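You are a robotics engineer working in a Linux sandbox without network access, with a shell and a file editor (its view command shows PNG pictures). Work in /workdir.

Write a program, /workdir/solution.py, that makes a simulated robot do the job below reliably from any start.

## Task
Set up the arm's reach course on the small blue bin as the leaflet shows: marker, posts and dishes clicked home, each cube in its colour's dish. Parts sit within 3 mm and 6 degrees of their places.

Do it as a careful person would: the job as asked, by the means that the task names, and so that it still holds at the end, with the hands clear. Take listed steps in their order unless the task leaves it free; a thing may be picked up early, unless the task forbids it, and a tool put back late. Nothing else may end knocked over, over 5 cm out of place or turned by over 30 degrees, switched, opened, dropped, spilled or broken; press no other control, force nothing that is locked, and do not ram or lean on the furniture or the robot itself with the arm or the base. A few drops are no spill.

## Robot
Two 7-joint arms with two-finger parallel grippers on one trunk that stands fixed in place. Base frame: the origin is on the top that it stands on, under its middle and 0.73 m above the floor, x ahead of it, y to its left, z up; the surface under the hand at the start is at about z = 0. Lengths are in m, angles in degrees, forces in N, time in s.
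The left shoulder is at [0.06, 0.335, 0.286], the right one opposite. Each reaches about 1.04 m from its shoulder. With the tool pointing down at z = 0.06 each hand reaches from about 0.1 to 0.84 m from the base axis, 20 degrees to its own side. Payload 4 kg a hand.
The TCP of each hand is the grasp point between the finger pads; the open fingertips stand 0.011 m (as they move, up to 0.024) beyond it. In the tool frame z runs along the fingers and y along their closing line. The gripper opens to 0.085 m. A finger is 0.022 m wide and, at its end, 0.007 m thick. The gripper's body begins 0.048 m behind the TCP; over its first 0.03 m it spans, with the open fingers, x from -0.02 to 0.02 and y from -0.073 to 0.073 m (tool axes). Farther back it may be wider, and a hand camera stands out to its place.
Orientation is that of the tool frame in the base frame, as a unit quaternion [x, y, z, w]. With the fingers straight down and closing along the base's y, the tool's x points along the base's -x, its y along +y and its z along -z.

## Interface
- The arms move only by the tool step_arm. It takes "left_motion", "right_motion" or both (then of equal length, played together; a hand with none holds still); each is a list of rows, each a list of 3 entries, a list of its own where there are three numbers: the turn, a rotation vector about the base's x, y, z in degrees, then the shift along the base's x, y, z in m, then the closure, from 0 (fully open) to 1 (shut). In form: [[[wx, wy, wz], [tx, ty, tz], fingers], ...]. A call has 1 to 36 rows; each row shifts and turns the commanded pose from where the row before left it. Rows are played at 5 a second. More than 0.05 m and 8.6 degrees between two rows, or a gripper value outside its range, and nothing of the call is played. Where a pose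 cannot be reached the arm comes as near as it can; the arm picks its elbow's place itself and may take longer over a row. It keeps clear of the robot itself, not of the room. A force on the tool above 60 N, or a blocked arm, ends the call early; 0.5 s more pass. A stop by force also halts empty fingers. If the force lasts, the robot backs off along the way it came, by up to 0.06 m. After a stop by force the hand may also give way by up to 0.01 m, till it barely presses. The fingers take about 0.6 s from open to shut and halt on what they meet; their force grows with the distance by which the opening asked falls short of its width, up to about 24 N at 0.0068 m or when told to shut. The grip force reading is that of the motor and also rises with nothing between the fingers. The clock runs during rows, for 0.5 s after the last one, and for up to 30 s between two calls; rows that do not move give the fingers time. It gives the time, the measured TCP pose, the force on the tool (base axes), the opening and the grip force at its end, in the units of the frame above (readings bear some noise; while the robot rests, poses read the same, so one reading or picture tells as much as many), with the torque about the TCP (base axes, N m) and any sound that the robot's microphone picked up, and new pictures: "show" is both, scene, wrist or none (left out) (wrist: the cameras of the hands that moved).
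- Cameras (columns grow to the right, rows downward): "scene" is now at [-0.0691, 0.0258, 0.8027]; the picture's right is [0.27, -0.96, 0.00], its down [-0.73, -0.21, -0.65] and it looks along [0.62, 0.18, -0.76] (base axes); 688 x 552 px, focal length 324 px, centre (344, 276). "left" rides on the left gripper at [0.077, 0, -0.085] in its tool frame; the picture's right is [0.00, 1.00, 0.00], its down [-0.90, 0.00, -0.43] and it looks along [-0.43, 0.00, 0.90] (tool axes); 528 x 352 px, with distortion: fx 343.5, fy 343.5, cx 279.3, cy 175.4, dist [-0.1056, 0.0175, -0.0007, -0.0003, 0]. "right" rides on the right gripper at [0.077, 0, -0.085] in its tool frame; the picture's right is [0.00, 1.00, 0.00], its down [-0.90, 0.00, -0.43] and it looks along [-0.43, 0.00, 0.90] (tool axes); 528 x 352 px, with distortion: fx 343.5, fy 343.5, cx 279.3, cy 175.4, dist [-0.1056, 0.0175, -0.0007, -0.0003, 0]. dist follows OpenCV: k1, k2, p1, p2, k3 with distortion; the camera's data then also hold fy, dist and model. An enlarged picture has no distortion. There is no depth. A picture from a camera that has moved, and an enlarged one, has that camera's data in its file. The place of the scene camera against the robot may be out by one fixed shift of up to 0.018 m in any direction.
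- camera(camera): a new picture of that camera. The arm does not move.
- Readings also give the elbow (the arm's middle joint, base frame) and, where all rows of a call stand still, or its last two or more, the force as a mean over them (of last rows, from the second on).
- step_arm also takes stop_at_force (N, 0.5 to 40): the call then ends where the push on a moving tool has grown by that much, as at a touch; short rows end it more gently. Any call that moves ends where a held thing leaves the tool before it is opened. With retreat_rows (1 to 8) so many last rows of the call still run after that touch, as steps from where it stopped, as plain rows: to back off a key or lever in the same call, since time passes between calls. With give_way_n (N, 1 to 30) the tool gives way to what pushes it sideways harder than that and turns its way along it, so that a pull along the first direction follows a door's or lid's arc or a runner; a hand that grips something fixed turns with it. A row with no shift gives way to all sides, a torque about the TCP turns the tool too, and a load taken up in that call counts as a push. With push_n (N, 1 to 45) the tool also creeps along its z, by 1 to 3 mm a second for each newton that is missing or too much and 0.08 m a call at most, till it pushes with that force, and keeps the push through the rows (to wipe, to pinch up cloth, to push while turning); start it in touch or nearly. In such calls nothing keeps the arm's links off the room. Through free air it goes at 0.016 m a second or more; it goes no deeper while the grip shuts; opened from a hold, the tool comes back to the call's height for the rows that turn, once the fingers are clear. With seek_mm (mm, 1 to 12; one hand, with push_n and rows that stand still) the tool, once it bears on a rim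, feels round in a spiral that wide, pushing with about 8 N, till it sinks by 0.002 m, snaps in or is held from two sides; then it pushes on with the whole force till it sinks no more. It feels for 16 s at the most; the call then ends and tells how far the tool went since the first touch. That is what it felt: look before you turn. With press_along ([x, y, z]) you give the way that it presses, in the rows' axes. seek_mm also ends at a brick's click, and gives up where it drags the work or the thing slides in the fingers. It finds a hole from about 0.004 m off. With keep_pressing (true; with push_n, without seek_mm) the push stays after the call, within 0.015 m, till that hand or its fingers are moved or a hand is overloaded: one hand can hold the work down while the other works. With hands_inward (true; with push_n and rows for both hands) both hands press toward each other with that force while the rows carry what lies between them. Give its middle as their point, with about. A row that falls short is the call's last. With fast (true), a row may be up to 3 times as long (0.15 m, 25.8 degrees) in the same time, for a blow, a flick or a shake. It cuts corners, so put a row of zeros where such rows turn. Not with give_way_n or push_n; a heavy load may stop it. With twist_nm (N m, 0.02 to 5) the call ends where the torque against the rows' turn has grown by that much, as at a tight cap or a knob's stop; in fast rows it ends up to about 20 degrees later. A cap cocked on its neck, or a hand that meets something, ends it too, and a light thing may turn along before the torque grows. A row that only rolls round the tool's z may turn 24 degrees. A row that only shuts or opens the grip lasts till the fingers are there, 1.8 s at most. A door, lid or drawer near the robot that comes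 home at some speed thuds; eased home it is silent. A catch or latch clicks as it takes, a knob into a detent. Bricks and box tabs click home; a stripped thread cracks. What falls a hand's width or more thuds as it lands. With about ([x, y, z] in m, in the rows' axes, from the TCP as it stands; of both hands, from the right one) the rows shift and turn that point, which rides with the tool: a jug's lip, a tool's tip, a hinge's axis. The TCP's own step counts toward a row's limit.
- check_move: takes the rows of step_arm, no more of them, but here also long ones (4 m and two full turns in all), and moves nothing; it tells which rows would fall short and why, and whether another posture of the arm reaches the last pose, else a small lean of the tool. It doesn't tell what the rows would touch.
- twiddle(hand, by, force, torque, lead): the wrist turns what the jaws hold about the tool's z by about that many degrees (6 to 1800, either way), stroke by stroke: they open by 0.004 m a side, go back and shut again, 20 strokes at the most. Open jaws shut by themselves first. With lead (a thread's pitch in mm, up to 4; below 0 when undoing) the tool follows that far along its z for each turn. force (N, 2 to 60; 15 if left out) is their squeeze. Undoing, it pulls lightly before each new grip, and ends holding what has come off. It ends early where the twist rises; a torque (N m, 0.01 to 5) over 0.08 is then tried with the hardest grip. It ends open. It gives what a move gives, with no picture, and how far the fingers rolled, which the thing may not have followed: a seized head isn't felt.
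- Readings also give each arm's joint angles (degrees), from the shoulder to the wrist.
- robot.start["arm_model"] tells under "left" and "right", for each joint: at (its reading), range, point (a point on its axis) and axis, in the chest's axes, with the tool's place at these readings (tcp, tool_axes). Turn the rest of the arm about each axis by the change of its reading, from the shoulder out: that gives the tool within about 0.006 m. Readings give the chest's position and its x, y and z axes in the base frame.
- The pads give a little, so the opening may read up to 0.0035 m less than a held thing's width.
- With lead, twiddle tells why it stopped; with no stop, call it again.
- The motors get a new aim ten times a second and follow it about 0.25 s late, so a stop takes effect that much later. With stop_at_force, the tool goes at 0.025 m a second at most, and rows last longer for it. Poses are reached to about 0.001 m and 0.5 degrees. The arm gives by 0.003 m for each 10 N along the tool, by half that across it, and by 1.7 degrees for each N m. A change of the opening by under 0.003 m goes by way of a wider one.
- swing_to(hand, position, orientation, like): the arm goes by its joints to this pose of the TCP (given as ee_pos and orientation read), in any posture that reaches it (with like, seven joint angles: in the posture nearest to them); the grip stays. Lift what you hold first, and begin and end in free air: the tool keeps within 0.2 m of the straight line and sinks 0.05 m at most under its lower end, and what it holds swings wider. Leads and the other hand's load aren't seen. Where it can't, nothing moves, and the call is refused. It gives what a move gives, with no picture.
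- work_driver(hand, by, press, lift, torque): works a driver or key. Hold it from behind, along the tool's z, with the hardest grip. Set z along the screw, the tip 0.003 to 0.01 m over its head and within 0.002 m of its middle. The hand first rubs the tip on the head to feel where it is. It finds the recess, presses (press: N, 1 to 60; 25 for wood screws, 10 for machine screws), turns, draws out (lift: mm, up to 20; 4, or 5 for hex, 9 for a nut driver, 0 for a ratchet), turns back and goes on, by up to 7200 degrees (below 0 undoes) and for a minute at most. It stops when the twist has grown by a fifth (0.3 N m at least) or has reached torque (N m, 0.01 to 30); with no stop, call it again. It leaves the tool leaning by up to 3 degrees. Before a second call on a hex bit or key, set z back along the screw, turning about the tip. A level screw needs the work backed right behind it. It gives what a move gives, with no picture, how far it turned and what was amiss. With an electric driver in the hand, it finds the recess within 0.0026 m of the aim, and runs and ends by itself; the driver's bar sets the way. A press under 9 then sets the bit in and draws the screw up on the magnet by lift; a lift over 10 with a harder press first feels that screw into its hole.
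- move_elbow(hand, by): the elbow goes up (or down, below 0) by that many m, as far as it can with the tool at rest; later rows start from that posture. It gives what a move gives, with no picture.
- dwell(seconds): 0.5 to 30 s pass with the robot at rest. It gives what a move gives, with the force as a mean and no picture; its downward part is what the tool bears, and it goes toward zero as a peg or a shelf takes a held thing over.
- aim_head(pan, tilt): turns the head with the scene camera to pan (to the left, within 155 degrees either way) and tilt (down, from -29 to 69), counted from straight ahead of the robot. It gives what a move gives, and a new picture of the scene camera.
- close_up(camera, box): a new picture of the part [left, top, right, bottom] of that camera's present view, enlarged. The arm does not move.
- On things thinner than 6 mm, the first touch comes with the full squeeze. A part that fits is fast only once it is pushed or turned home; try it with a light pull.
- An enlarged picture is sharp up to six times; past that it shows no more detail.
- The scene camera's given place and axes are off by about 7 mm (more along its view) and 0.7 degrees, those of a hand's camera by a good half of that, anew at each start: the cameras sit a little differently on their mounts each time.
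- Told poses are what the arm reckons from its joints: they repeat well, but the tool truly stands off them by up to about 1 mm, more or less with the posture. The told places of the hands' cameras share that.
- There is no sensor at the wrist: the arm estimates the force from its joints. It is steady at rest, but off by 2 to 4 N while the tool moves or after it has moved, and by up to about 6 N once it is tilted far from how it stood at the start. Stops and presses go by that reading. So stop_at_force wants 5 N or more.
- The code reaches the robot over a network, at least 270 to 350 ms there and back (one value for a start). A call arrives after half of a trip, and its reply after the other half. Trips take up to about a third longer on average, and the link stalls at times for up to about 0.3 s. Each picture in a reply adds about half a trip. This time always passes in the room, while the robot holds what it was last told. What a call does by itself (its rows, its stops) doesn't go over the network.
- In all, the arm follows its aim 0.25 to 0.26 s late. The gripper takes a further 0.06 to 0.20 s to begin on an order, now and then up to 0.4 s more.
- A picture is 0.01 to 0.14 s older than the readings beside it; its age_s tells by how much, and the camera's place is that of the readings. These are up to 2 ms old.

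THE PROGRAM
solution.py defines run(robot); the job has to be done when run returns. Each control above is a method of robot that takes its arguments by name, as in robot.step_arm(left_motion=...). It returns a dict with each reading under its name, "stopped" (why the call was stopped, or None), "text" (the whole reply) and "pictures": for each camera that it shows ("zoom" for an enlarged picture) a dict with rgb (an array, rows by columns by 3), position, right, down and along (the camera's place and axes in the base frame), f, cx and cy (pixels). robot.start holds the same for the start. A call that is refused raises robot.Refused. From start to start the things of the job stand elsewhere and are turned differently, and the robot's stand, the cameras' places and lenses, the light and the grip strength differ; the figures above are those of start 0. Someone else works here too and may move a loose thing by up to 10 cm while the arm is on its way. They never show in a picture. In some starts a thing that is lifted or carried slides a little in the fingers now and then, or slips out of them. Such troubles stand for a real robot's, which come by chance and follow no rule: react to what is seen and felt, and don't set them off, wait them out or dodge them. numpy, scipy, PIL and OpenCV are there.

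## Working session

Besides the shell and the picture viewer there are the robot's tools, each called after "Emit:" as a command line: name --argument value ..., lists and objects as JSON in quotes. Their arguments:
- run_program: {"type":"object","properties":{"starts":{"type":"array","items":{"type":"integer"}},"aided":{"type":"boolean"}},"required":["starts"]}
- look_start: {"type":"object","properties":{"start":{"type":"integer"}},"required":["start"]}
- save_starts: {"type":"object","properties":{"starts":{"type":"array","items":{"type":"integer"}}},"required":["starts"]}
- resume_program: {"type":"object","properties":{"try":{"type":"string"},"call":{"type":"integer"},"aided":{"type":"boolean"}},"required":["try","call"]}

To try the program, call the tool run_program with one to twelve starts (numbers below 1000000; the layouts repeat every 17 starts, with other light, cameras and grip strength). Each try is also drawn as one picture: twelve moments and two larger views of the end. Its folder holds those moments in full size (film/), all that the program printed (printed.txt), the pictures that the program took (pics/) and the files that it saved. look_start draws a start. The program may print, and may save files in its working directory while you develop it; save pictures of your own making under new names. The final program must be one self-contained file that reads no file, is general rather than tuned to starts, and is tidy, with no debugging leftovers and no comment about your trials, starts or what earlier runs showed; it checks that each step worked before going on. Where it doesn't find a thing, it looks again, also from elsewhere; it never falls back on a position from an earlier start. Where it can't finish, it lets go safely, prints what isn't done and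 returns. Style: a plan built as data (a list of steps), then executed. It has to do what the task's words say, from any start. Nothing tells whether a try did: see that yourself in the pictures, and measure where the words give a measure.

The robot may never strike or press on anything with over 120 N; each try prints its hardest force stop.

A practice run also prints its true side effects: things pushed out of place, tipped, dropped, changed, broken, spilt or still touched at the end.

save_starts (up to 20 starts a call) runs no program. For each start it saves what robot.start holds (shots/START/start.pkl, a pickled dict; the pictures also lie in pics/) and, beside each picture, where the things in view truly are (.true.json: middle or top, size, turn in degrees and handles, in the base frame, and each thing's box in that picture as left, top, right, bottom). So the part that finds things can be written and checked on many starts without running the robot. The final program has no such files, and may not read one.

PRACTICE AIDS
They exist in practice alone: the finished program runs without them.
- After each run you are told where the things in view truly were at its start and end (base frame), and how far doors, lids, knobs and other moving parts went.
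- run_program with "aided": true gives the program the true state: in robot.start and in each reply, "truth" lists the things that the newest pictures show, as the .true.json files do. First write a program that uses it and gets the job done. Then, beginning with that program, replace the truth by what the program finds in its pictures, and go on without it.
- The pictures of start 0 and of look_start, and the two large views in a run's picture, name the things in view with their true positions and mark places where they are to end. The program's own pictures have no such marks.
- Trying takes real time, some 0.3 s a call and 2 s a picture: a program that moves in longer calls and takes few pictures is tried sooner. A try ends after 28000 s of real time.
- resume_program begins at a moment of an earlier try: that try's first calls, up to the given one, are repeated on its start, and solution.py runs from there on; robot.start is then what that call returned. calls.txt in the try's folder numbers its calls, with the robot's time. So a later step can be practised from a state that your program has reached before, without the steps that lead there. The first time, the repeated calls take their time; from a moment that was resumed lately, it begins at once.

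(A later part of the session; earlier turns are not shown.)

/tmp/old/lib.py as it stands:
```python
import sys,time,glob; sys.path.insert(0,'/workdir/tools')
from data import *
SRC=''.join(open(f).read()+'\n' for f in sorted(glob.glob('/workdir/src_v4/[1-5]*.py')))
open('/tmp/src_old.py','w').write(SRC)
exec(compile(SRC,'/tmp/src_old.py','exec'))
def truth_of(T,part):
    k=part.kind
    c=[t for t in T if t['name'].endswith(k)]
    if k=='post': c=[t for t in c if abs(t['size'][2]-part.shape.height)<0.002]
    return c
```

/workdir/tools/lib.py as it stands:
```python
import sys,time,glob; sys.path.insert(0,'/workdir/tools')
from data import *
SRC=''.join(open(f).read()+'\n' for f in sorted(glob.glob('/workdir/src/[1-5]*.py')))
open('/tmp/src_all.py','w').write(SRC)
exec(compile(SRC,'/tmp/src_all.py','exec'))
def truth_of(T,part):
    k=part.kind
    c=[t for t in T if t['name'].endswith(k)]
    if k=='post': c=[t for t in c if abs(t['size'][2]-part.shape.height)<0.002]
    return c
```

```bash
cd /workdir && OMP_NUM_THREADS=1 python3 tools/summ.py 014; cat tools/summ.py | head -60
```

```text
## 014_start33 t  611.0 looks 89 moves 14 side 1 probes 20 slidelooks 0 replan 0 lost 0 
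    yellow cube |  417.8  move yellow cube left lean-22 cost2.3 spare22 SIDE [0.56 0.56 0.03] tilt 0->0 cpu24
    end 089 sM:1.5/0 yP:0.8/0 gP:1.4/1 oP:0.7/1 pP:1.3/1 yD:0.8/0 gD:1.4/0 oD:0.7/0 pD:1.3/1 yC:0.8/0/0 gC:2.1/0/1 oC:1.2/0/1 pC:2.2/1/0
## 014_start41 t  593.8 looks 99 moves 13 side 0 probes 29 slidelooks 5 replan 0 lost 0 
    end 099 sM:0.5/0 yP:0.7/0 gP:0.4/1 oP:0.4/0 pP:0.8/0 yD:0.7/0 gD:0.4/0 oD:0.4/0 pD:0.8/0 yC:1.2/0/0 gC:1.2/0/0 oC:1.2/0/0 pC:1.3/0/0
## 014_start48 t  924.6 looks 133 moves 18 side 4 probes 23 slidelooks 1 replan 1 lost 1 right
    start marker |  265.1 !! SETBACK the start marker was not found
    start marker |  272.7  move start marker right lean60 cost4.5 spare9 SIDE [0.35 0.01 0.04] tilt 90->0 cpu29
    start marker |  282.5  move start marker right lean70 cost6.0 spare9 SIDE [ 0.41 -0.05  0.03] tilt 90->0 cpu30
    yellow post |  360.4  move yellow post right lean60 cost2.8 spare16 SIDE [ 0.41 -0.05  0.04] tilt 90->0 cpu33
    yellow cube |  712.0  move yellow cube left lean-13 cost2.1 spare12 SIDE [0.76 0.32 0.03] tilt 0->0 cpu47
    end 133 sM:2.6/0 yP:2.0/0 gP:2.6/1 oP:2.1/0 pP:2.2/1 yD:2.0/0 gD:2.6/1 oD:2.1/0 pD:2.2/0 yC:2.0/0/1 gC:1.6/1/0 oC:1.7/0/1 pC:3.1/0/0
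## 014_start71 t  771.5 looks 113 moves 18 side 3 probes 24 slidelooks 2 replan 1 lost 0 right
    green cube |  464.1  move green cube right lean-10 cost4.4 spare16 SIDE [0.2  0.26 0.04] tilt 0->0 cpu28
    pink cube |  664.5  move pink cube right lean-8 cost7.0 spare12 SIDE [0.31 0.29 0.03] tilt 0->0 cpu39
    pink cube |  696.8  move pink cube right lean-8 cost5.2 spare12 SIDE [0.32 0.29 0.04] tilt 0->0 cpu46
    end 113 sM:1.8/0 yP:2.7/0 gP:2.1/0 oP:3.0/1 pP:2.6/0 yD:2.7/0 gD:3.1/1 oD:3.0/0 pD:3.1/2 yC:2.7/0/1 gC:4.5/1/0 oC:2.9/0/0 pC:3.2/2/0
"""summ.py RUN : compact summary of a batch"""
import sys,re; sys.path.insert(0,'/workdir/tools')
from lib import *
def judge(T):
    """T: truth things at the end -> offsets from the places in the plate's frame"""
    pl=[t for t in T if t['name']=='small bin lid'][0]; W=World(build_kit())
    best=None
    for flip in (0,180,.4,-.4,180.4,179.6):
        W.plate=level_pose(*pl['centre'][:2],PLATE_TOP,np.radians(pl['yaw']+flip)); out=[]
        for p in W.parts.values():
            g=to_world(W.goal(p),[0,0,p.shape.height/2]); c=[t for t in T if t['name'].endswith(p.kind)]
            if not c: out.append((p.name,999,0,0)); continue
            t=min(c,key=lambda t:np.linalg.norm(g-t['centre']))
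            out.append((p.name,1000*np.linalg.norm(g-t['centre']),t.get('tilt',0),abs((t.get('yaw',pl['yaw'])-pl['yaw']+45)%90-45) if p.kind=='cube' else 0))
        if best is None or sum(o[1] for o in out)<sum(o[1] for o in best): best=out
    return best
if __name__=='__main__':
  for d in sorted(glob.glob(f'/workdir/runs/{sys.argv[1]}_*'),key=lambda d:int(d.split('start')[1])):
    L=open(d+'/log.txt').read().split('\n'); L=[l for l in L if l.strip()]
    n=lambda k:sum(k in l for l in L)
    print('##',d[14:],'t',L[-1][:6],'looks',n('  look'),'moves',n(' move '),'side',n('SIDE'),'probes',n('pushed'),'slidelooks',n('   slide'),'replan',n('REPLAN'),'lost',n('LOST'),'right' if n('calibrated right') else '')
    step=''
    for l in L:
        if '==' in l: step=l.split('==')[1].split('#')[0].replace('put in the ','').strip()
        if any(k in l for k in('SETBACK','Error','REFUSED','SIDE','SETTLED','REGRIP','posture differs','short by')) or ('heard' in l and 'heard None' not in l and 'heard snap' not in l): print('   ',step,'|',re.sub(r'stopped in row . \(\w+ hand\): ','',l)[:170])
    fs=sorted(glob.glob(d+'/look*.pkl'))
    for f in fs[::-1][:6]:
        T=pickle.load(open(f,'rb'))['truth']
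        if T and any(t['name']=='small bin lid' for t in T) and sum(t['name'].endswith('cube') for t in T)>=3:
            print('    end',f[-7:-4],' '.join('%s%s:%.1f/%d%s'%(o[0][0],o[0].split()[1][0].upper(),o[1],o[2],'/%d'%o[3] if 'cube' in o[0] else '') for o in judge(T))); break
```

View /workdir/runs/014_start48/film.png

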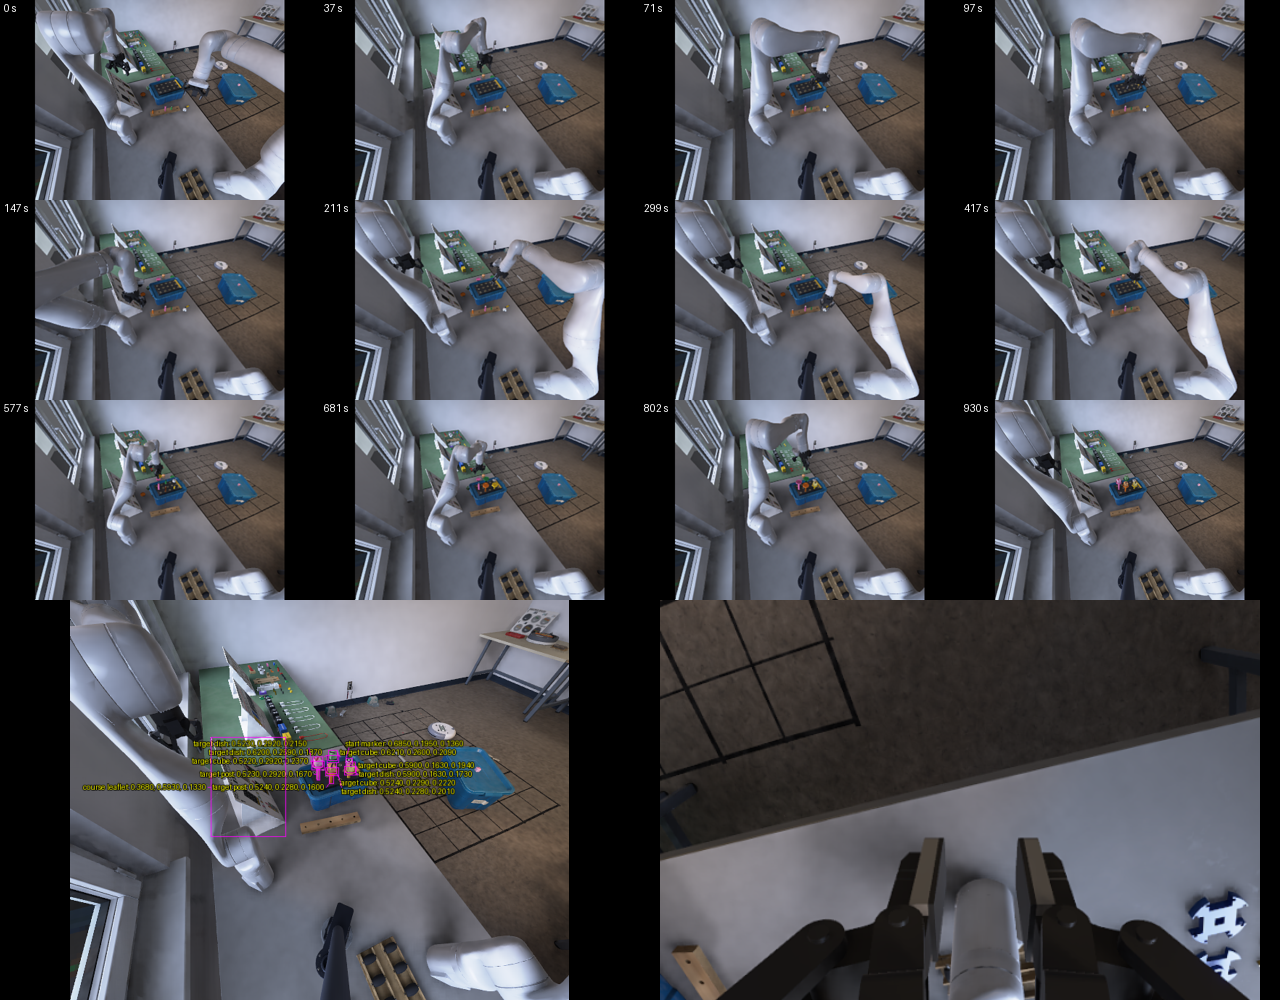

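```bash
cd /workdir && sed -n 1,135p runs/014_start48/log.txt | cut -c1-260
```

```text
   0.0 == find the bin #0 cpu0
   8.7 == find the leaflet's stand #5 cpu1
  20.6   look001 #8
  20.6 leaflet (array([0.446, 0.537]), np.float64(53.0))
  20.6 == find the parts #8 cpu1
  25.5   look002 #10
  37.1   look003 #13
  53.8   look004 #17
  58.7   look005 #19
  58.7 calibrated left [0.3, -0.7, -0.1] [ 0.16 -0.12 -0.19] sag 0.9 plate [0.5914 0.229  0.133 ] 44.96
  64.2   look006 #21
  70.5   look007 #23
  75.7   look008 #25
  81.0   look009 #27
  87.8   look010 #29
  92.4   look011 #31
  97.4   look012 #33
 107.0   look013 #36
 116.3   look014 #39
 123.9   look015 #42
 123.9 parts [('post holder', 0.86, [0.4, 0.17, 0.01, 0]), ('start marker', 0.0, None), ('yellow post', 0.56, [0.52, 0.0, 0.03, 0]), ('green post', 0.88, [0.43, 0.13, 0.04, 0]), ('orange post', 0.89, [0.33, 0.27, 0.05, 0]), ('pink post', 0.91, [0.4, 0.17, 0.05
 123.9 == put in the start marker #42 cpu16
 129.8   look016 #44
 134.5   look017 #46
 137.8   look018 #48
 141.7   look019 #50
 147.1   look020 #52
 152.1   look021 #54
 156.0   look022 #56
 160.9   look023 #58
 164.9   look024 #60
 169.6   look025 #62
 181.9   look026 #66
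 193.6   look027 #69
 197.9   look028 #71
 216.9   look029 #75
 216.9 calibrated right [-1.7, 1.1, -12.6] [-0.11  0.18 -0.16] sag 0.5 plate [0.5895 0.2302 0.133 ] 45.09
 227.0   look030 #78
 230.8   look031 #80
 236.2   look032 #82
 240.1   look033 #84
 243.7   look034 #86
 249.1   look035 #88
 253.4   look036 #90
 258.4   look037 #92
 261.2   look038 #94
 265.1   look039 #96
 265.1 !! SETBACK the start marker was not found
 272.7   look040 #100
 272.7  move start marker right lean60 cost4.5 spare9 SIDE [0.35 0.01 0.04] tilt 90->0 cpu29
 282.5   look041 #103
 282.5    LOST yellow post score0.58
 282.5    aim REPLAN s0.67 at[0.473, 0.011, 0.016] err[-1.4, 0.3, 0.0] tilt90.0/90 moved [-0.8, -0.3, 0.0]
 282.5  move start marker right lean70 cost6.0 spare9 SIDE [ 0.41 -0.05  0.03] tilt 90->0 cpu30
 291.4   look042 #106
 291.4    aim ok s0.67 at[0.473, 0.011, 0.016] err[-1.1, -0.3, 0.0] tilt90.0/90 moved [0.4, -0.5, 0.0]
 296.1   look043 #108
 296.1    aim ok s0.67 at[0.473, 0.011, 0.016] err[-1.3, -0.3, 0.0] tilt90.0/90 moved [-0.2, 0.0, 0.0]
 299.8    closed 0.0312 24.7 [0.0, -0.8, -0.6]
 323.1  move start marker right lean30 cost2.4 spare16  cpu31
 327.2   look044 #121
 327.2    aim ok s0.96 at[0.419, -0.067, 0.015] err[-1.0, -0.3, -0.0] tilt0.0/0 moved [-1.3, -0.2, 0.0]
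 331.6   look045 #123
 331.6    aim ok s0.96 at[0.419, -0.067, 0.015] err[-1.5, 0.1, -0.0] tilt0.0/0 moved [-0.4, 0.4, 0.0]
 335.4    closed 0.032 25.2 [0.2, 1.1, 0.9]
 335.4   look046 #126
 335.4    noted [0.56, 0.57] [-0.7, 0.3, 0.0] true-est(part axes)[-0.2, 0.5, -0.0] tilt0.0/0
 345.6   look047 #130
 345.6    plate True 5 [0.1, -0.3, 0.0] -0.04 z0.1330
 350.4   look048 #132
 350.4    plate False 0 [0.0, 0.0, 0.0] 0.00 z0.1330
 356.6    pushed 17 SNAP before [0.2, 0.5] vs landing [0.9, -0.1, 0.3] 
 360.4   look049 #137
 360.4    plate True 5 [-0.2, -0.3, 0.0] -0.09 z0.1330
 360.4    sits start marker True [0.87, 0.86] [0.3, 1.3] at[0.686, 0.196, 0.136] err[-0.9, 0.3, -0.0] tilt1.3/0
 360.4 == put in the yellow post #137 cpu32
 360.4  move yellow post right lean60 cost2.8 spare16 SIDE [ 0.41 -0.05  0.04] tilt 90->0 cpu33
 366.9   look050 #141
 366.9    aim ok s0.74 at[0.53, -0.003, 0.008] err[-0.6, -0.4, 0.5] tilt90.0/90 moved [1.0, -0.3, 0.0]
 371.3   look051 #143
 371.3    aim ok s0.74 at[0.53, -0.003, 0.008] err[-1.2, 0.2, 0.5] tilt90.0/90 moved [-0.6, 0.6, 0.0]
 375.1    closed 0.0148 25.0 [0.1, -1.5, 0.7]
 397.1  move yellow post right lean20 cost0.8 spare16  cpu34
 401.4   look052 #156
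 401.4    aim ok s0.99 at[0.419, -0.068, 0.025] err[-0.9, 0.1, 0.0] tilt0.0/0 moved [-0.3, -0.6, 0.0]
 405.8   look053 #158
 405.8    aim ok s0.99 at[0.419, -0.068, 0.025] err[-0.7, 0.0, 0.0] tilt0.0/0 moved [0.2, -0.1, 0.0]
 409.3    closed 0.0148 24.8 [0.6, 0.0, -0.1]
 409.3   look054 #161
 409.3    noted [0.81, 0.85] [-0.6, 0.2, -0.0] true-est(part axes)[-0.3, 0.1, -0.0] tilt0.0/0
 417.1   look055 #164
 417.1    plate True 11 [-0.3, 0.1, 0.0] 0.09 z0.1330
 421.6   look056 #166
 421.6    plate True 9 [0.0, -0.0, 0.0] 0.01 z0.1330
 427.2    pushed 17 - before [-0.7, 0.2] vs landing [1.3, 0.3, 2.5] 
 430.1    pushed 17 SNAP before [0.9, 0.1] vs landing [0.8, 0.2, 0.1] 
 433.7   look057 #172
 433.7    plate True 10 [-0.2, 0.1, 0.0] -0.16 z0.1330
 433.7    sits yellow post True [0.88, 0.88] [0.2, 0.6] at[0.59, 0.166, 0.146] err[-0.4, 0.5, -0.0] tilt0.6/0
 433.7 == put in the green post #172 cpu34
 433.7  move green post right lean-30 cost1.3 spare16  cpu35
 439.9   look058 #175
 439.9    aim ok s0.93 at[0.429, 0.127, 0.038] err[-1.5, 0.4, 0.0] tilt0.0/0 moved [-0.3, 0.8, 0.0]
 444.2   look059 #177
 444.2    aim ok s0.93 at[0.429, 0.128, 0.038] err[-1.6, 1.2, 0.0] tilt0.0/0 moved [-0.1, 0.8, 0.0]
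 447.9    closed 0.0148 24.8 [-0.1, -1.5, 2.0]
 447.9   look060 #180
 447.9    noted [0.67, 0.61] [-0.4, 0.1, 0.0] true-est(part axes)[-0.9, -0.4, -0.0] tilt0.0/0
 455.8   look061 #184
 455.8    plate True 10 [0.1, 0.3, 0.0] 0.07 z0.1330
 460.4   look062 #186
 460.4    plate True 8 [0.2, 0.2, 0.0] 0.05 z0.1330
 466.2    pushed 17 - before [-0.6, -0.3] vs landing [0.4, 0.3, 3.8] 
 469.1    pushed 17 SNAP before [0.1, 0.0] vs landing [0.0, -0.5, 0.0] 
 473.8   look063 #192
 473.8    plate True 9 [-0.5, -1.1, 0.0] -0.03 z0.1330
 473.8    sits green post True [0.87, 0.87] [0.5, 1.2] at[0.62, 0.261, 0.153] err[-0.6, -0.4, -0.0] tilt1.2/0
 473.8 == put in the orange post #192 cpu36
 473.8  move orange post right lean20 cost0.7 spare16  cpu36
 479.8   look064 #195
 479.8    aim ok s0.97 at[0.324, 0.266, 0.045] err[-0.5, 0.5, 0.0] tilt0.0/0 moved [-0.1, -0.4, 0.0]
 484.3   look065 #197
 484.3    aim ok s0.97 at[0.324, 0.266, 0.045] err[-1.0, 0.2, 0.0] tilt0.0/0 moved [-0.4, -0.3, 0.0]
 487.8    closed 0.0148 25.0 [-1.3, -0.4, 2.2]
 487.8   look066 #200
 487.8    noted [0.71, 0.72] [-0.7, -0.1, 0.0] true-est(part axes)[-0.2, -0.7, -0.0] tilt0.0/0
 493.0   look067 #203
 493.0    plate True 9 [-0.6, -0.4, 0.0] -0.07 z0.1330
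 497.6   look068 #205
 497.6    plate True 8 [0.2, 0.2, 0.0] 0.02 z0.1330
 503.2    pushed 17 - before [0.4, 0.3] vs landing [0.6, -0.0, 3.6] 
 506.0    pushed 17 SNAP before [0.3, -0.0] vs landing [0.4, -0.2, -0.1] 
 509.4   look069 #211
 509.4    plate True 8 [-0.0, -0.2, 0.0] -0.01 z0.1330
 509.4    sits orange post True [0.89, 0.9] [0.6, 1.1] at[0.524, 0.23, 0.16] err[-0.6, -0.0, -0.0] tilt1.1/1
```

```bash
cd /workdir && cat src/20_see.py
```

```text
# ---------------------------------------------------------------- seeing

def sample(image, pixels):
    """The image's values at pixel places of any shape."""
    flat = np.float32(pixels).reshape(-1, 2)
    padded = np.resize(flat, (-(-len(flat) // 1024), 1024, 2))
    values = cv2.remap(image, padded, None, cv2.INTER_LINEAR, borderMode=cv2.BORDER_REPLICATE)
    return values.reshape((-1,) + image.shape[2:])[:len(flat)].reshape(pixels.shape[:-1] + image.shape[2:])


def blur(image, sigma):
    """Gaussian blur; a wide one is done at a smaller size."""
    if sigma < 8:
        return cv2.GaussianBlur(image, (0, 0), sigma)
    small = cv2.resize(image, None, fx=3 / sigma, fy=3 / sigma, interpolation=cv2.INTER_AREA)
    return cv2.resize(cv2.GaussianBlur(small, (0, 0), 3), image.shape[1::-1], interpolation=cv2.INTER_LINEAR)


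def peaks(image, apart, least, most):
    """The (column, row) of the highest local maxima, the highest first."""
    size = int(apart) * 2 + 1
    rows, columns = np.nonzero((image >= cv2.dilate(image, np.ones((size, size)))) & (image > least))
    found = []
    for k in np.argsort(-image[rows, columns])[:50 * most]:
        if all(np.hypot(columns[k] - column, rows[k] - row) > apart for column, row in found):
            found.append((columns[k], rows[k]))
    return np.array(found[:most], int).reshape(-1, 2)


def grey_balance(rgb):
    """The colour cast, from the nearly grey pixels."""
    pixels = rgb[::3, ::3].reshape(-1, 3) + 4.0
    top = pixels.max(1)
    grey = pixels[(pixels.min(1) > 0.72 * top) & (top > 55) & (top < 245)]
    return np.median(grey / grey.mean(1, keepdims=True), 0) if len(grey) > 200 else np.ones(3)


def hue_gap(hue, colour):
    return np.abs((hue - colour.hue + 180) % 360 - 180)


def likeness(hsv, colour):
    """How much each pixel looks like the colour, from 0 to 1."""
    hue, saturation, value = np.moveaxis(hsv, -1, 0)
    return (ramp(hue_gap(hue, colour), 1.5 * colour.tolerance, 0.6 * colour.tolerance) * ramp(value, 14, 26)
            * ramp(saturation, colour.faint, colour.full) * ramp(saturation, colour.strong + 0.1, colour.strong))


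class View:
    """A picture and its camera. Mount is the camera's offset from its told pose: shift, turn and the arm's sag."""

    def __init__(self, picture, mount=np.zeros(7), cast=None):
        self.cast = grey_balance(picture["rgb"]) if cast is None else cast
        self.rgb = np.float32((picture["rgb"] + 4.0) / self.cast)
        self.size = np.array(self.rgb.shape[1::-1])
        self.focal = picture["f"]
        self.centre = np.array([picture["cx"], picture["cy"]])
        self.lens = np.array(picture.get("dist", np.zeros(5)), float)
        self.told = make_pose(np.stack([picture[k] for k in ("right", "down", "along")], 1), picture["position"])
        self.hsv = cv2.cvtColor(blur(self.rgb, 0.7), cv2.COLOR_RGB2HSV)
        self.glare = blur(np.float32(picture["rgb"].max(2) > 242), 0.7)
        self.free = np.ones(self.rgb.shape[:2], np.float32)
        self.set_mount(mount)

    def set_mount(self, mount):
        offset = make_pose(Rotation.from_rotvec(mount[3:6]).as_matrix(), mount[:3])
        self.camera = shifted(self.told @ offset, -mount[6] * UP)
        self.eye = self.camera[:3, 3]

    def project(self, points):
        x, y, depth = np.moveaxis(to_local(self.camera, points), -1, 0)
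        depth = np.maximum(depth, 1e-3)
        x, y = x / depth, y / depth
        k1, k2, p1, p2 = self.lens[:4]
        square = np.minimum(x * x + y * y, 2.5)
        radial = 1 + square * (k1 + k2 * square)
        return np.stack([x * radial + 2 * p1 * x * y + p2 * (square + 2 * x * x),
                         y * radial + 2 * p2 * x * y + p1 * (square + 2 * y * y)], -1) * self.focal + self.centre

    def on_level(self, pixels, height):
        """Where the pixels' rays meet a level plane."""
        flat = (np.reshape(pixels, (-1, 1, 2)) - self.centre) / self.focal
        flat = cv2.undistortPoints(flat, np.eye(3), self.lens)[:, 0]
        rays = np.column_stack([flat, np.ones(len(flat))]) @ self.camera[:3, :3].T
        points = self.eye + rays * ((height - self.eye[2]) / np.minimum(rays[:, 2], -1e-3))[:, None]
        return points.reshape(np.shape(pixels)[:-1] + (3,))

    def cover(self, points):
        """Marks the pixels as blocked that lie within the hull of the points."""
        cv2.fillConvexPoly(self.free, cv2.convexHull(np.int32(self.project(points).round())), 0)

    def shows(self, pixels, border=2):
        return ((pixels >= border) & (pixels <= self.size - 1 - border)).all(-1) & (sample(self.free, pixels) > 0.5)

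    def scale(self, point):
        """Pixels for each m at a point."""
        return self.focal / max(to_local(self.camera, point)[2], 0.05)

    def mask(self, colour, scale):
        """Where the colour shows. White is what outshines its surroundings; glare takes on the colour beside it."""
        if colour is not WHITE:
            like = np.float32(likeness(self.hsv, colour))
            return np.maximum(like, self.glare * (0.3 + 0.7 * ramp(blur(like, 0.006 * scale), 0.02, 0.12)))
        _, saturation, value = np.moveaxis(self.hsv, -1, 0)
        shrink = min(1.0, 400 / scale)
        small = cv2.resize(np.uint8(np.minimum(value, 255)), None, fx=shrink, fy=shrink, interpolation=cv2.INTER_AREA)
        around = cv2.resize(cv2.medianBlur(small, int(0.04 * scale * shrink) * 2 + 1), value.shape[::-1]) + 1.0
        white = np.float32(ramp(value / around, 1.03, 1.25) * ramp(saturation, 0.24, 0.13))
        disc = cv2.getStructuringElement(cv2.MORPH_ELLIPSE, (int(0.0045 * scale) * 2 + 1,) * 2)
        return cv2.morphologyEx(white, cv2.MORPH_CLOSE, disc)


def find_rings(view, around, half):
    """The middles of the plate's ringed holes within half (x, y) of a level pose, as pixels of the view."""
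    step = max(0.0003, 0.6 / view.scale(around[:3, 3]))
    x, y = np.meshgrid(*(np.arange(-h, h, step) for h in half))
    pixels = view.project(to_world(around, np.stack([x, y, 0 * x], -1)))
    flat = sample(np.ascontiguousarray(view.rgb.min(2)), pixels)
    reach = int(0.0105 / step)
    radius = np.hypot(*np.mgrid[-reach:reach + 1, -reach:reach + 1]) * step
    ring = np.float32(ramp(radius, 0.0050, 0.0060) - 0.7 * ramp(radius, 0.0075, 0.0085))
    match = cv2.matchTemplate(flat, ring, cv2.TM_CCOEFF_NORMED)
    whole = cv2.erode(np.uint8(view.shows(pixels)), np.uint8(radius < 0.009))[reach:-reach, reach:-reach]
    found = []
    for column, row in peaks(match * whole, 0.015 / step, 0.68, 25):
        patch = match[max(row - 1, 0):row + 2, max(column - 1, 0):column + 2]
        if patch.shape == (3, 3):
            fine = [(line[0] - line[2]) / min(2 * (line[0] - 2 * line[1] + line[2]), -1e-9)
                    for line in (patch[1], patch[:, 1])]
            found.append([*((np.array([column, row]) + np.clip(fine, -1, 1) + reach) * step - half), 0])
    return view.project(to_world(around, np.reshape(found, (-1, 3))))


def find_plate(view, near):
    """The plate's pose from its holes and its stripe, or None."""
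    pixels = find_rings(view, level_pose(*near[:2], PLATE_TOP, 0), np.array([0.24, 0.24]))
    if len(pixels) < 7:
        return None
    rings = view.on_level(pixels, PLATE_TOP)
    yellow = likeness(view.hsv, PLASTIC["yellow"])
    stripe = np.array([[x, STRIPE_ROW, 0] for x in np.linspace(-0.05, 0.05, 9)])
    best, best_score = None, 0
    for ring, hole in itertools.product(rings[:8], HOLES):
        rotations = turn("z", np.radians(np.arange(0, 360, 2)))
        poses = make_pose(rotations, ring - rotations @ hole)
        misses = np.linalg.norm(to_world(poses, HOLES)[:, :, None] - rings, axis=-1).min(2)
        holes = ramp(misses, 0.012, 0.002).sum(1)
        striped = sample(yellow, view.project(to_world(poses, stripe))).mean(1)
        scores = np.where((holes > 6) & (striped > 0.25), holes + 3 * striped, 0)
        if scores.max() > best_score:
            best, best_score = poses[scores.argmax()], scores.max()
    return best


def match_holes(view, plate):
    """The holes (plate frame) that the view shows and their pixels, given the plate's pose within 2 cm."""
    pixels = find_rings(view, plate, np.array([0.080, 0.127]))
    if not len(pixels):
        return HOLES[:0], pixels
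    rings = to_local(plate, view.on_level(pixels, plate[2, 3]))
    holes = HOLES[cdist(rings, HOLES).argmin(1)]
    offsets = rings - holes
    agree = np.linalg.norm(offsets - np.median(offsets, 0), axis=1) < 0.006
    return holes[agree], pixels[agree]


def adjust(sightings, plate, with_mount=False):
    """Fits the plate's pose to (view, holes, pixels) sightings, and the camera's mount too if asked."""
    start = np.concatenate([plate[:2, 3], [yaw_of(plate)], np.zeros(7 * with_mount)])
    leeway = np.array([1, 1, 0.05] + [0.01] * 3 + [0.02] * 3 + [0.0003] if with_mount else [1, 1, 0.01])

    def misses(values):
        pose, found = level_pose(*values[:2], PLATE_TOP, values[2]), []
        for view, holes, pixels in sightings:
            if with_mount:
                view.set_mount(values[3:])
            found.append((view.project(to_world(pose, holes)) - pixels).ravel())
        return np.concatenate(found)

    def misfit(values):
        errors = misses(values) / 0.4
        return np.concatenate([(values - start) / leeway, errors / (1 + errors ** 2 / 4) ** 0.25])

    values = least_squares(misfit, start, x_scale=0.001).x
    return level_pose(*values[:2], PLATE_TOP, values[2]), values[3:], np.median(np.abs(misses(values)))


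def find_leaflet(view):
    """The leaflet's pose and a score, from its three black drawings of the plate."""
    drawings = [(-0.133, 0.194, -0.21), (0.001, 0.062, -0.21), (0.136, 0.067, 0.0)]
    inner = [(x, y, 0) for x in (-0.018, 0, 0.018) for y in (-0.024, -0.008, 0.012, 0.032)]
    outer = [(x, y, 0) for x in (-0.041, 0.041) for y in (-0.034, -0.012, 0.010, 0.034)]
    dark, bright = (Easel.on_sheet([to_world(level_pose(x, y, 0, lean), spots)[:, :2] for x, y, lean in drawings])
                    for spots in (inner, outer))
    light = np.log(view.rgb.mean(2))
    smooth = blur(light, 1.5)

    def score(values):
        poses = level_pose(values[:, 0], values[:, 1], 0, values[:, 2])
        total = 0
        for inside, outside in zip(dark, bright):
            pixels = view.project(to_world(poses, np.concatenate([inside, outside])))
            shade = sample(smooth, pixels)
            low, high = shade[:, :len(inside)], shade[:, len(inside):]
            contrast = high.mean(1) - low.mean(1) - high.std(1) - 0.5 * low.std(1)
            total = total + np.tanh(np.maximum(contrast, 0)) * view.shows(pixels).all(1)
        return total * (((view.eye - poses[:, :3, 3]) * poses[:, :3, 1]).sum(1) < 0)

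    size = 0.022 * view.focal / 0.5
    yaws = np.radians(np.arange(0, 360, 4))
    guesses = [np.zeros((1, 3))]
    for pixel in peaks(blur(light, 2 * size) - blur(light, 0.6 * size), size, 0.08, 25):
        for middle in dark.mean(1):
            places = view.on_level(pixel, middle[2]) - turn("z", yaws) @ middle
            guesses.append(np.column_stack([places[:, :2], yaws]))
    guesses = np.concatenate(guesses)
    random = np.random.default_rng(0)
    for spread in (0.012, 0.008, 0.005, 0.003, 0.002):
        kept = guesses[np.argsort(-score(guesses))[:25]]
        guesses = np.concatenate([kept] + [kept + random.normal(0, spread, kept.shape) * (1, 1, 6) for _ in range(60)])
    scores = score(guesses)
    x, y, yaw = guesses[scores.argmax()]
    return level_pose(x, y, 0, yaw), scores.max()


# Score tells how well the shape fits; alone, how surely it is this part: it shows in full and its colour ends at
# its outline. Tint goes from 0, where it has another part's colour, to 1.
Sighting = namedtuple("Sighting", "pose score alone tint", defaults=(0.0, 0.0, 0.5))
Outline = namedtuple("Outline", "points normals rim")


class Fitter:
    """Fits a part's shape to a view: by its colour's outline first, then by the edges."""

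    # Brightness and two colour differences, the latter weighted up since shadows have none.
    CHANNELS = np.float32([[0.33, 0.34, 0.33], [1.2, -1.2, 0], [0.6, 0.6, -1.2]])
    # From coarse to fine: how far to each side of the outline the picture is probed, and the weight of the edges.
    STAGES = ((0.006, 0), (0.004, 0), (0.0025, 0.5), (0.0015, 1), (0.001, 1), (0.0006, 1))

    def __init__(self, view, part, near, obstacles=()):
        self.view, self.part, self.obstacles = view, part, obstacles
        self.scale = view.scale(near)
        self.like = np.float32(view.mask(part.colour, self.scale))
        self.channels = blur(view.rgb @ self.CHANNELS.T, 0.7)
        self.random = np.random.default_rng(0)

    def outline(self, pose):
        """The visible edge points, their normals in the picture, and which lie on the body's rim."""
        shape, view = self.part.shape, self.view
        eye = to_local(pose, view.eye)
        points, directions, body = shape.edges(eye)
        pixels = view.project(to_world(pose, points))
        along = unit(view.project(to_world(pose, points + 1e-4 * directions)) - pixels)
        normals = along[:, ::-1] * (1, -1)
        normals *= np.where(((pixels - pixels[body].mean(0)) * normals).sum(1) < 0, -1, 1)[:, None]
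        beyond = (normals @ pixels[body].T).max(1) - (normals * pixels).sum(1)
        seen = ~hidden([Obstacle(shape, np.eye(4), 0, False)], points, eye, 0.0001) & view.shows(pixels)
        return Outline(points[seen], normals[seen], (body & (beyond < 0.0004 * self.scale))[seen])

    def uncovered(self, pose):
        outline = self.outline(pose)
        if not self.obstacles or not len(outline.points):
            return outline
        clear = ~hidden(self.obstacles, to_world(pose, outline.points), self.view.eye, 0.0015)
        return Outline(*(values[clear] for values in outline))

    def contrast(self, pixels, normals, step):
        ahead, behind = (sample(self.channels, pixels + sign * step * normals) for sign in (1, -1))
        return np.linalg.norm(ahead - behind, axis=-1) / (ahead[..., 0] + behind[..., 0] + 30) * 2

    def colour_step(self, pixels, outline, step):
        """The mean likeness just inside the body's rim, and just outside it."""
        pixels, normals = pixels[..., outline.rim, :], outline.normals[outline.rim]
        inward = min(step, 0.6 * self.part.shape.radius * self.scale)
        return [sample(self.like, pixels + np.multiply.outer(np.array([0.4, 1.0]) * far, normals).reshape(
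            (2,) + (1,) * (pixels.ndim - 2) + normals.shape)).mean((0, -1)) for far in (-inward, step)]

    def tint(self, pixels):
        """How clearly the pixels have the part's hue rather than another of the kit. Those in glare don't tell."""
        colour, palette = self.part.colour, (PAPER if self.part.kind == "cube" else PLASTIC).values()
        if colour not in palette:
            return 1.0
        hsv = cv2.cvtColor(sample(self.view.rgb, pixels), cv2.COLOR_RGB2HSV)
        telling = (np.any([likeness(hsv, other) > 0.3 for other in palette], 0)
                   & (sample(self.view.glare, pixels) < 0.2) & self.view.shows(pixels))
        if not telling.any():
            return 0.5
        off = {other: np.median(hue_gap(hsv[telling][:, 0], other)) for other in palette}
        lead = -off.pop(colour) + min(off.values())
        return 0.5 + np.clip(lead / 20, -0.5, 0.5) * ramp(telling.mean(), 0.005, 0.04)

    def end_marks(self, pose):
        """How clearly the edges show that tell a pegged part's ends apart: its peg and the rings on its top."""
        points, normals, _ = self.uncovered(pose)
        telling = (np.hypot(*points.T[:2]) < self.part.shape.radius - 0.001) & (points[:, 2] <= self.part.shape.high)
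        if not telling.any():
            return 0.0
        contrast = self.contrast(self.view.project(to_world(pose, points[telling])), normals[telling], 1)
        return (contrast / (contrast + 0.15)).sum() / (telling.sum() + 3)

    def refit(self, start, spread, **frame):
        """Like fit, but a pose close to start holds unless one farther off is clearly better."""
        close = self.fit(start, np.array(spread) / 3, self.STAGES[3:], **frame)
        far = close if close.score > 0.9 else self.fit(start, spread, self.STAGES, **frame)
        return far if far.score > close.score + 0.05 else close

    def fit(self, start, spread, stages, axes=np.eye(3), pivot=None):
        """The best pose near start. Spread is how far it may be off: shifts (m), then turns (degrees)."""
        pivot = self.part.shape.middle if pivot is None else pivot
        spread = np.array(spread) * np.repeat([1, np.pi / 180], 3)
        basis = np.diag(spread)[spread > 0]

        def posed(values):
            change = np.atleast_2d(values) @ basis
            rotations = Rotation.from_rotvec(change[:, 3:] @ axes.T).as_matrix() @ start[:3, :3]
            return make_pose(rotations, to_world(start, pivot) + change[:, :3] @ axes.T - rotations @ pivot)

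        values, scatter = np.zeros(len(basis)), np.eye(len(basis))
        for step, edge_weight in stages:
            outline = (self.outline if step > 0.003 else self.uncovered)(posed(values)[0])
            if outline.rim.sum() < 8:
                return Sighting(start)
            trials = self.random.multivariate_normal(values, scatter, 70 * len(basis))
            pixels = self.view.project(to_world(posed(trials), outline.points))
            inside, outside = self.colour_step(pixels, outline, max(step, 0.0012) * self.scale + 1)
            scores = inside - outside
            if edge_weight:
                contrast = self.contrast(pixels, outline.normals, max(0.6 * step * self.scale, 1))
                scores = scores + edge_weight * (contrast / (contrast + 0.15)).mean(1)
            if step == 0.004 and scores.max() < 0.2:
                return Sighting(start)
            best = trials[np.argsort(0.003 * (trials ** 2).sum(1) - scores)[:7 * len(basis)]]
            values, scatter = best.mean(0), 1.3 * np.cov(best.T) + 0.08 * scatter

        for reach in (0.0010, 0.0007, 0.0005):
            outline = self.uncovered(posed(values)[0])
            if outline.rim.sum() < 8:
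                return Sighting(start)
            pixels = self.view.project(to_world(posed(np.vstack([values, values + 1e-3 * np.eye(len(basis))])),
                                                outline.points))
            slopes = ((pixels[1:] - pixels[0]) * outline.normals).sum(-1).T / 1e-3
            offsets, strength = self.nearest_edges(pixels[0], outline.normals, reach * self.scale + 1.5)
            noise = 0.0002 * self.scale + 0.3
            change = np.zeros(len(basis))
            for _ in range(5):
                weights = strength / (1 + ((offsets - slopes @ change) / noise) ** 2) / (2 * noise ** 2)
                change = np.linalg.solve(slopes.T * weights @ slopes + np.eye(len(basis)),
                                         slopes.T * weights @ offsets - values)
            values = values + change
        tolerance = (0.0009 if self.part.kind in ("cube", "holder") else 0.0004) * self.scale + 0.6
        support = np.mean(strength * (np.abs(offsets - slopes @ change) < tolerance))
        pose = posed(values)[0]
        rim, normals = pixels[0][outline.rim], outline.normals[outline.rim]
        middle = self.view.project(to_world(pose, self.part.shape.middle))
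        inside = np.mean([sample(self.like, rim + share * (middle - rim)) for share in (0.2, 0.4, 0.65)], 0)
        outside = np.mean([sample(self.like, rim + (far * self.scale + 1.5) * normals) for far in (0.002, 0.005)], 0)
        ending = ramp(outside / (inside.mean() + 1e-6), 0.7, 0.3).mean()
        share = len(outline.points) / max(len(self.outline(pose).points), 1)
        whole = self.view.shows(self.view.project(to_world(pose, self.part.shape.edges(UP)[0]))).mean()
        tint = self.tint(np.linspace(rim, middle[None], 14)[1:-2])
        score = support * ramp(inside.mean(), -0.1, 0.7) * ramp(share * whole, 0.2, 0.5) * ramp(tint, 0.2, 0.45)
        alone = ramp(share * whole, 0.3, 0.75) * ramp(ending, 0.4, 0.85) * ramp(tint, 0.2, 0.7)
        return Sighting(pose, score, alone, tint)

    def nearest_edges(self, pixels, normals, reach):
        """For each pixel the offset of the clearest edge along its normal, and how clear that is (0 to 1)."""
        steps = np.linspace(-reach, reach, 21)
        probes = pixels[:, None] + steps[:, None] * normals[:, None]
        ahead, behind = (sample(self.channels, probes + sign * normals[:, None]) for sign in (1, -1))
        profile = np.linalg.norm(ahead - behind, axis=-1)
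        before, middle, after = profile[:, :-2], profile[:, 1:-1], profile[:, 2:]
        crest = np.sqrt(middle) * (middle >= before) * (middle >= after) * (1 - 0.5 * (steps[1:-1] / reach) ** 2)
        pick = np.arange(len(pixels)), crest.argmax(1)
        fine = (before - after)[pick] / np.minimum(2 * (before - 2 * middle + after)[pick], -1e-6)
        contrast = 2 * middle[pick] / ((ahead + behind)[:, 1:-1, 0][pick] + 30)
        offsets = steps[1:-1][pick[1]] + np.clip(fine, -0.5, 0.5) * (steps[1] - steps[0])
        return offsets, ramp(contrast, 0.03, 0.10) * (crest[pick] > 0)


def resting_pose(shape, rotation, spot):
    """The pose of a shape that touches the floor in this orientation, with its middle over a spot on it."""
    height = -((shape.edges(UP)[0] - shape.middle) @ rotation[2]).min()
    return make_pose(rotation, spot + height * UP - rotation @ shape.middle)


def tilted(tilts, step):
    """Rotations that tilt a thing by each of the angles toward every side, step apart (degrees)."""
    return [turn("z", np.radians(side)) @ turn("y", np.radians(tilt))
            for tilt in tilts for side in range(0, 360 if tilt % 180 else 1, step)]


def stance_rotations(part, stance):
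    """The orientations from which a part is fitted that is "upright", "lying" or "propped" on something."""
    if stance == "lying":
        return tilted(LYING[part.kind], 45)
    if stance == "propped":
        return tilted({"cube": (0, 28), "post": (70, 110)}.get(part.kind, (0, 25, 65, 115, 155, 180)), 45)
    yaws = {"holder": range(0, 180, 15), "cube": range(0, 90, 30)}.get(part.kind, [0])
    return turn("z", np.radians(yaws))


def freedom(part, pose, propped, shifts, angle):
    """The spread and the axes for fitting a loose part. Unless it is propped, it only slides and turns on the level."""
    symmetric = isinstance(part.shape, Round)
    if propped:
        return dict(spread=(*shifts, angle, angle, 0 if symmetric else angle), axes=pose[:3, :3])
    spins = symmetric and abs(pose[2, 2]) > 0.99
    return dict(spread=(*shifts[:2], 0, 0, 0, 0 if spins else angle), axes=turn("z", yaw_of(pose)))


def colour_patches(fitter, world):
    """The pixels where a part's colour gathers, but for those on the known parts of that colour."""
    view, part = fitter.view, fitter.part
    size = min(part.shape.radius, 0.02) * fitter.scale
    like = fitter.like * view.free
    pixels = peaks(blur(like, 0.6 * size) - 0.7 * blur(like, 2.0 * size), 1.5 * size, 0.12, 14)
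    for twin in world.parts.values():
        if twin is not part and twin.name.split()[0] == part.name.split()[0] and (twin.home or twin.score > 0.8):
            outline = cv2.convexHull(np.float32(view.project(to_world(twin.pose, twin.shape.edges(UP)[0]))))
            pixels = [pixel for pixel in pixels if cv2.pointPolygonTest(outline, np.float32(pixel), True) < -2]
    return pixels


def footings(fitter, world, pixels, stance):
    """The spots on which a part that shows at one of the pixels may rest."""
    view, part, holder = fitter.view, fitter.part, fitter.part is world.holder
    for pixel, floor in itertools.product(pixels, (0,) if holder else (0, HOLDER_TOP, LID_FLOOR, PLATE_TOP)):
        sunk = PEG * (part.pegged and stance == "upright" and floor in (HOLDER_TOP, PLATE_TOP))
        height = {"upright": part.shape.middle[2] - sunk, "lying": part.shape.radius, "propped": 0.022}[stance]
        middle = view.on_level(pixel, floor + height)
        on_stripe = floor == PLATE_TOP and to_local(world.plate, middle)[1] < STRIPE_ROW + 0.014
        if ((holder or world.floor(middle) == floor) and np.linalg.norm(middle - world.plate[:3, 3]) < 0.6
                and not (on_stripe and part.name.startswith("yellow")) and not hidden(fitter.obstacles, middle, view.eye)
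                and all(np.linalg.norm(middle - place) > 0.03 for place in part.ruled_out)):
            yield np.append(middle[:2], floor - sunk + 0.005 * (stance == "propped"))


def spot(view, world, part, obstacles):
    """The best sighting of a loose part anywhere in a view, and whether it is propped on something."""
    fitter = Fitter(view, part, view.on_level(view.size / 2, 0.03), obstacles)
    pixels = colour_patches(fitter, world)
    best, best_propped = Sighting(None), False
    for stance, trust in (("upright", 1), ("lying", 0.9), ("propped", 0.8))[:3 if part.strayed else 1]:
        propped = stance == "propped"
        spread = ((0.005, 0.04), 8) if part is world.holder else ([0.008 if propped else 0.005] * 3, 20)
        for footing in itertools.islice(footings(fitter, world, pixels, stance), 3 - propped):
            for rotation in stance_rotations(part, stance):
                start = resting_pose(part.shape, rotation, footing)
                seen = fitter.fit(start, stages=Fitter.STAGES, **freedom(part, start, propped, *spread))
                if trust * seen.score * seen.alone > best.score:
                    best, best_propped = seen._replace(score=trust * seen.score * seen.alone), propped
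        if best.score > SURE:
            break
    return best, best_propped


def visible_share(view, part, pose, obstacles):
    corners = to_world(pose, part.shape.edges(UP)[0][::3])
    return (view.shows(view.project(corners)) & ~hidden(obstacles, corners, view.eye, 0.002)).mean()


def follow(view, part, obstacles):
    """A new sighting of a loose part near its known pose. One with a peg that lies may be end for end."""
    fitter = Fitter(view, part, part.middle, obstacles)
    if part.middle[2] > PLATE_TOP and abs(part.pose[2, 2]) > 0.9 and not part.propped:
        return fitter.refit(part.pose, (0.002, 0.002, 0.001, 2, 2, 6 * (part.kind == "cube")))
    seen = fitter.refit(part.pose, **freedom(part, part.pose, part.propped, [0.004] * 3, 6))
    if part.pegged and abs(part.pose[2, 2]) < 0.5:
        flipped = seen.pose @ make_pose(turn("x", np.pi), 2 * part.shape.middle)
        if fitter.end_marks(flipped) > fitter.end_marks(seen.pose) + 0.02:
            return seen._replace(pose=flipped)
    return seen


def seated_fit(view, world, part, obstacles):
    """A sighting of a part at its place, where it can only be off by the play that its seat leaves."""
    start = world.landing(part)
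    fitter = Fitter(view, part, start[:3, 3], obstacles)
    if part.pegged:
        return fitter.refit(start, (0.0003, 0.0003, 0, 2.5, 2.5, 0), pivot=PEG * UP)
    start = shifted(start, np.clip((part.pose - start)[:3, 3], -0.005, 0.005) * (1, 1, 0))
    if part.kind == "dish":
        return fitter.refit(start, (0.002, 0.002, 0, 1.5, 1.5, 0), pivot=PIN * UP)
    flat = fitter.refit(start, (0.002, 0.002, 0, 0, 0, 4))
    perched = flat if flat.score > 0.7 else fitter.refit(shifted(start, 0.003 * UP), (0.004, 0.004, 0.002, 8, 8, 6))
    return perched if perched.score > flat.score + 0.15 else flat


def held_fit(view, part, pose, spread):
    """A sighting of a held part. Spread counts across the fingers' closing line, along it, and upward."""
    axes = turn("z", np.arctan2(-pose[0, 1], pose[1, 1]))
    return Fitter(view, part, to_world(pose, part.shape.middle)).refit(pose, spread, axes=axes)
```

```bash
cd /workdir && grep -n "def spot" -A42 src_v4/20_see.py | cut -c1-170; ls tools; cat tools/lib.py; cat tools/lk.py
```

```text
399:def spot(view, world, part, obstacles):
400-    """The best sighting of a loose part anywhere in a view."""
401-    shape, holder = part.shape, part is world.holder
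402-    fitter = Fitter(view, part, view.on_level(view.size / 2, 0.03), obstacles)
403-    size = min(shape.radius, 0.02) * fitter.scale
404-    like = fitter.like * view.free
405-    pixels = peaks(blur(like, 0.6 * size) - 0.7 * blur(like, 2.0 * size), 1.5 * size, 0.12, 14)
406-    twins = [other for other in world.parts.values() if other.name.split()[0] == part.name.split()[0]
407-             and other is not part and (other.home or other.score > 0.8)]
408-    for twin in twins:
409-        outline = cv2.convexHull(np.float32(view.project(to_world(twin.pose, twin.shape.edges(UP)[0]))))
410-        pixels = [pixel for pixel in pixels if cv2.pointPolygonTest(outline, np.float32(pixel), True) < -2]
411-    best = Sighting(None)
412-    for upright in (True, False):
413-        groups = []
414-        for pixel, floor in itertools.product(pixels, (0,) if holder else (0, HOLDER_TOP, LID_FLOOR, PLATE_TOP)):
415-            sunk = PEG * (part.pegged and upright and floor in (HOLDER_TOP, PLATE_TOP))
416-            middle = view.on_level(pixel, floor + shape.middle[2] - sunk if upright else floor + shape.radius)
417-            on_stripe = floor == PLATE_TOP and to_local(world.plate, middle)[1] < STRIPE_ROW + 0.014
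418-            if ((world.floor(middle) == floor or holder) and np.linalg.norm(middle - world.plate[:3, 3]) < 0.6
419-                    and not (on_stripe and part.name.startswith("yellow")) and not hidden(obstacles, middle, view.eye)
420-                    and all(np.linalg.norm(middle - place) > 0.03 for place in part.ruled_out)):
421-                groups.append([resting_pose(shape, rotation, np.append(middle[:2], floor - sunk))
422-                               for rotation in resting_rotations(part, upright)])
423-        for start in itertools.chain(*groups[:3]):
424-            spread = level_spread(part, start, *((0.005, 0.04, 8) if holder else (0.005, 0.005, 20)))
425-            seen = fitter.fit(start, spread, Fitter.STAGES, axes=turn("z", yaw_of(start)))
426-            seen = seen._replace(score=seen.score * seen.alone * (1 if upright else 0.9))
427-            best = max(best, seen, key=lambda sighting: sighting.score)
428-        if best.score > SURE:
429-            break
430-    return best
431-
432-
433-def visible_share(view, part, pose, obstacles):
434-    corners = to_world(pose, part.shape.edges(UP)[0][::3])
435-    return (view.shows(view.project(corners)) & ~hidden(obstacles, corners, view.eye, 0.002)).mean()
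436-
437-
438-def follow(view, part, obstacles):
439-    """A new sighting of a loose part near its known pose."""
440-    fitter = Fitter(view, part, part.middle, obstacles)
441-    if part.middle[2] > PLATE_TOP and abs(part.pose[2, 2]) > 0.9:
base.py
build.py
crops.py
data.py
ed.py
exp.py
fp.sh
kin.py
lg.sh
lib.py
lk.py
m.py
mont.py
ov.py
summ.py
t6.py
t_absent.py
t_cube.py
t_cubes.py
t_cubes2.py
t_cubes3.py
t_drop.py
t_follow.py
t_fp.py
t_hand.py
t_hand2.py
t_mask.py
t_mount.py
t_noted.py
t_pin.py
t_plan.py
t_prop.py
t_refit.py
t_spot.py
t_spot2.py
t_why.py
import sys,time,glob; sys.path.insert(0,'/workdir/tools')
from data import *
SRC=''.join(open(f).read()+'\n' for f in sorted(glob.glob('/workdir/src/[1-5]*.py')))
open('/tmp/src_all.py','w').write(SRC)
exec(compile(SRC,'/tmp/src_all.py','exec'))
def truth_of(T,part):
    k=part.kind
    c=[t for t in T if t['name'].endswith(k)]
    if k=='post': c=[t for t in c if abs(t['size'][2]-part.shape.height)<0.002]
    return c
"""show look pickles: lk.py out cols zoom run n n n ..."""
import sys; sys.path.insert(0,'/workdir/tools')
from lib import *
from mont import mont
def load(run,n):
    d=pickle.load(open(f'/workdir/runs/{run}/look{int(n):03d}.pkl','rb'))
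    d['pic']['rgb']=cv2.imdecode(d['pic']['png'],1)
    d['view']=View(d['pic'],np.zeros(7) if d['mount'] is None else np.append(d['mount'],0)[:7])
    for c in hand_hulls(d['opening']): d['view'].cover(to_world(d['tool'],c))
    return d
if __name__=='__main__':
    out,cols,zoom,run=sys.argv[1],int(sys.argv[2]),float(sys.argv[3]),sys.argv[4]
    ims=[]
    for n in sys.argv[5:]:
        if '_' in n: run=n; continue
        d=load(run,n); im=d['pic']['rgb'][...,::-1].copy()
        if zoom>1:
            h,w=im.shape[:2]; cw,ch=int(w/zoom),int(h/zoom); x0=279-cw//2; y0=min(h-ch,max(0,235-ch//2))
            im=cv2.resize(im[y0:y0+ch,x0:x0+cw],(w,h),interpolation=cv2.INTER_CUBIC)
        cv2.putText(im,f'{run[-7:]} {n}',(3,14),0,0.5,(0,0,255),1); ims.append(im)
    cv2.imwrite(out,mont(ims,cols))
class _R: Refused=KeyError
def restore(run,n):
    d=load(run,n); s=int(run.split('start')[1])%17
    r=_R(); r.start=pickle.load(open(f'/workdir/shots/{s}/start.pkl','rb'))
    J=Job(r); W=J.world; H=J.hands; W.stay_high=False; W.plate=d['plate']; W.leaflet=d['leaflet']
    for q in (W.holder,*W.parts.values()):
        q.pose,q.score,q.home=d['parts'][q.name]; q.seated=q.home or q.name in d.get('seated',())
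        q.propped=q.name in d.get('propped',()); q.last_place=d.get('strayed',{}).get(q.name)
        if q.pose is not None and q.score>SURE: W.table_spots.append(q.middle)
    for a in H.arms: H.state={**H.state,a.side+'_joint angles':np.degrees(a.inverse((d['tool'] if a.side==d['side'] else a.parking)[None])[0][0])}
    a=[a for a in H.arms if a.side==d['side']][0]; a.mount=np.zeros(7) if d['mount'] is None else np.append(d['mount'],0)[:7]; a.calibrated=True
    H.state.update({a.side+'_ee_pos':d['tool'][:3,3]+a.mount[6]*UP,a.side+'_orientation':Rotation.from_matrix(d['tool'][:3,:3]).as_quat(),a.side+'_grip_width':d['opening']})
    H.select(a)
    if d['held']: H.held,H.grip=W.parts[d['held']],d['grip']
    return J,d
```

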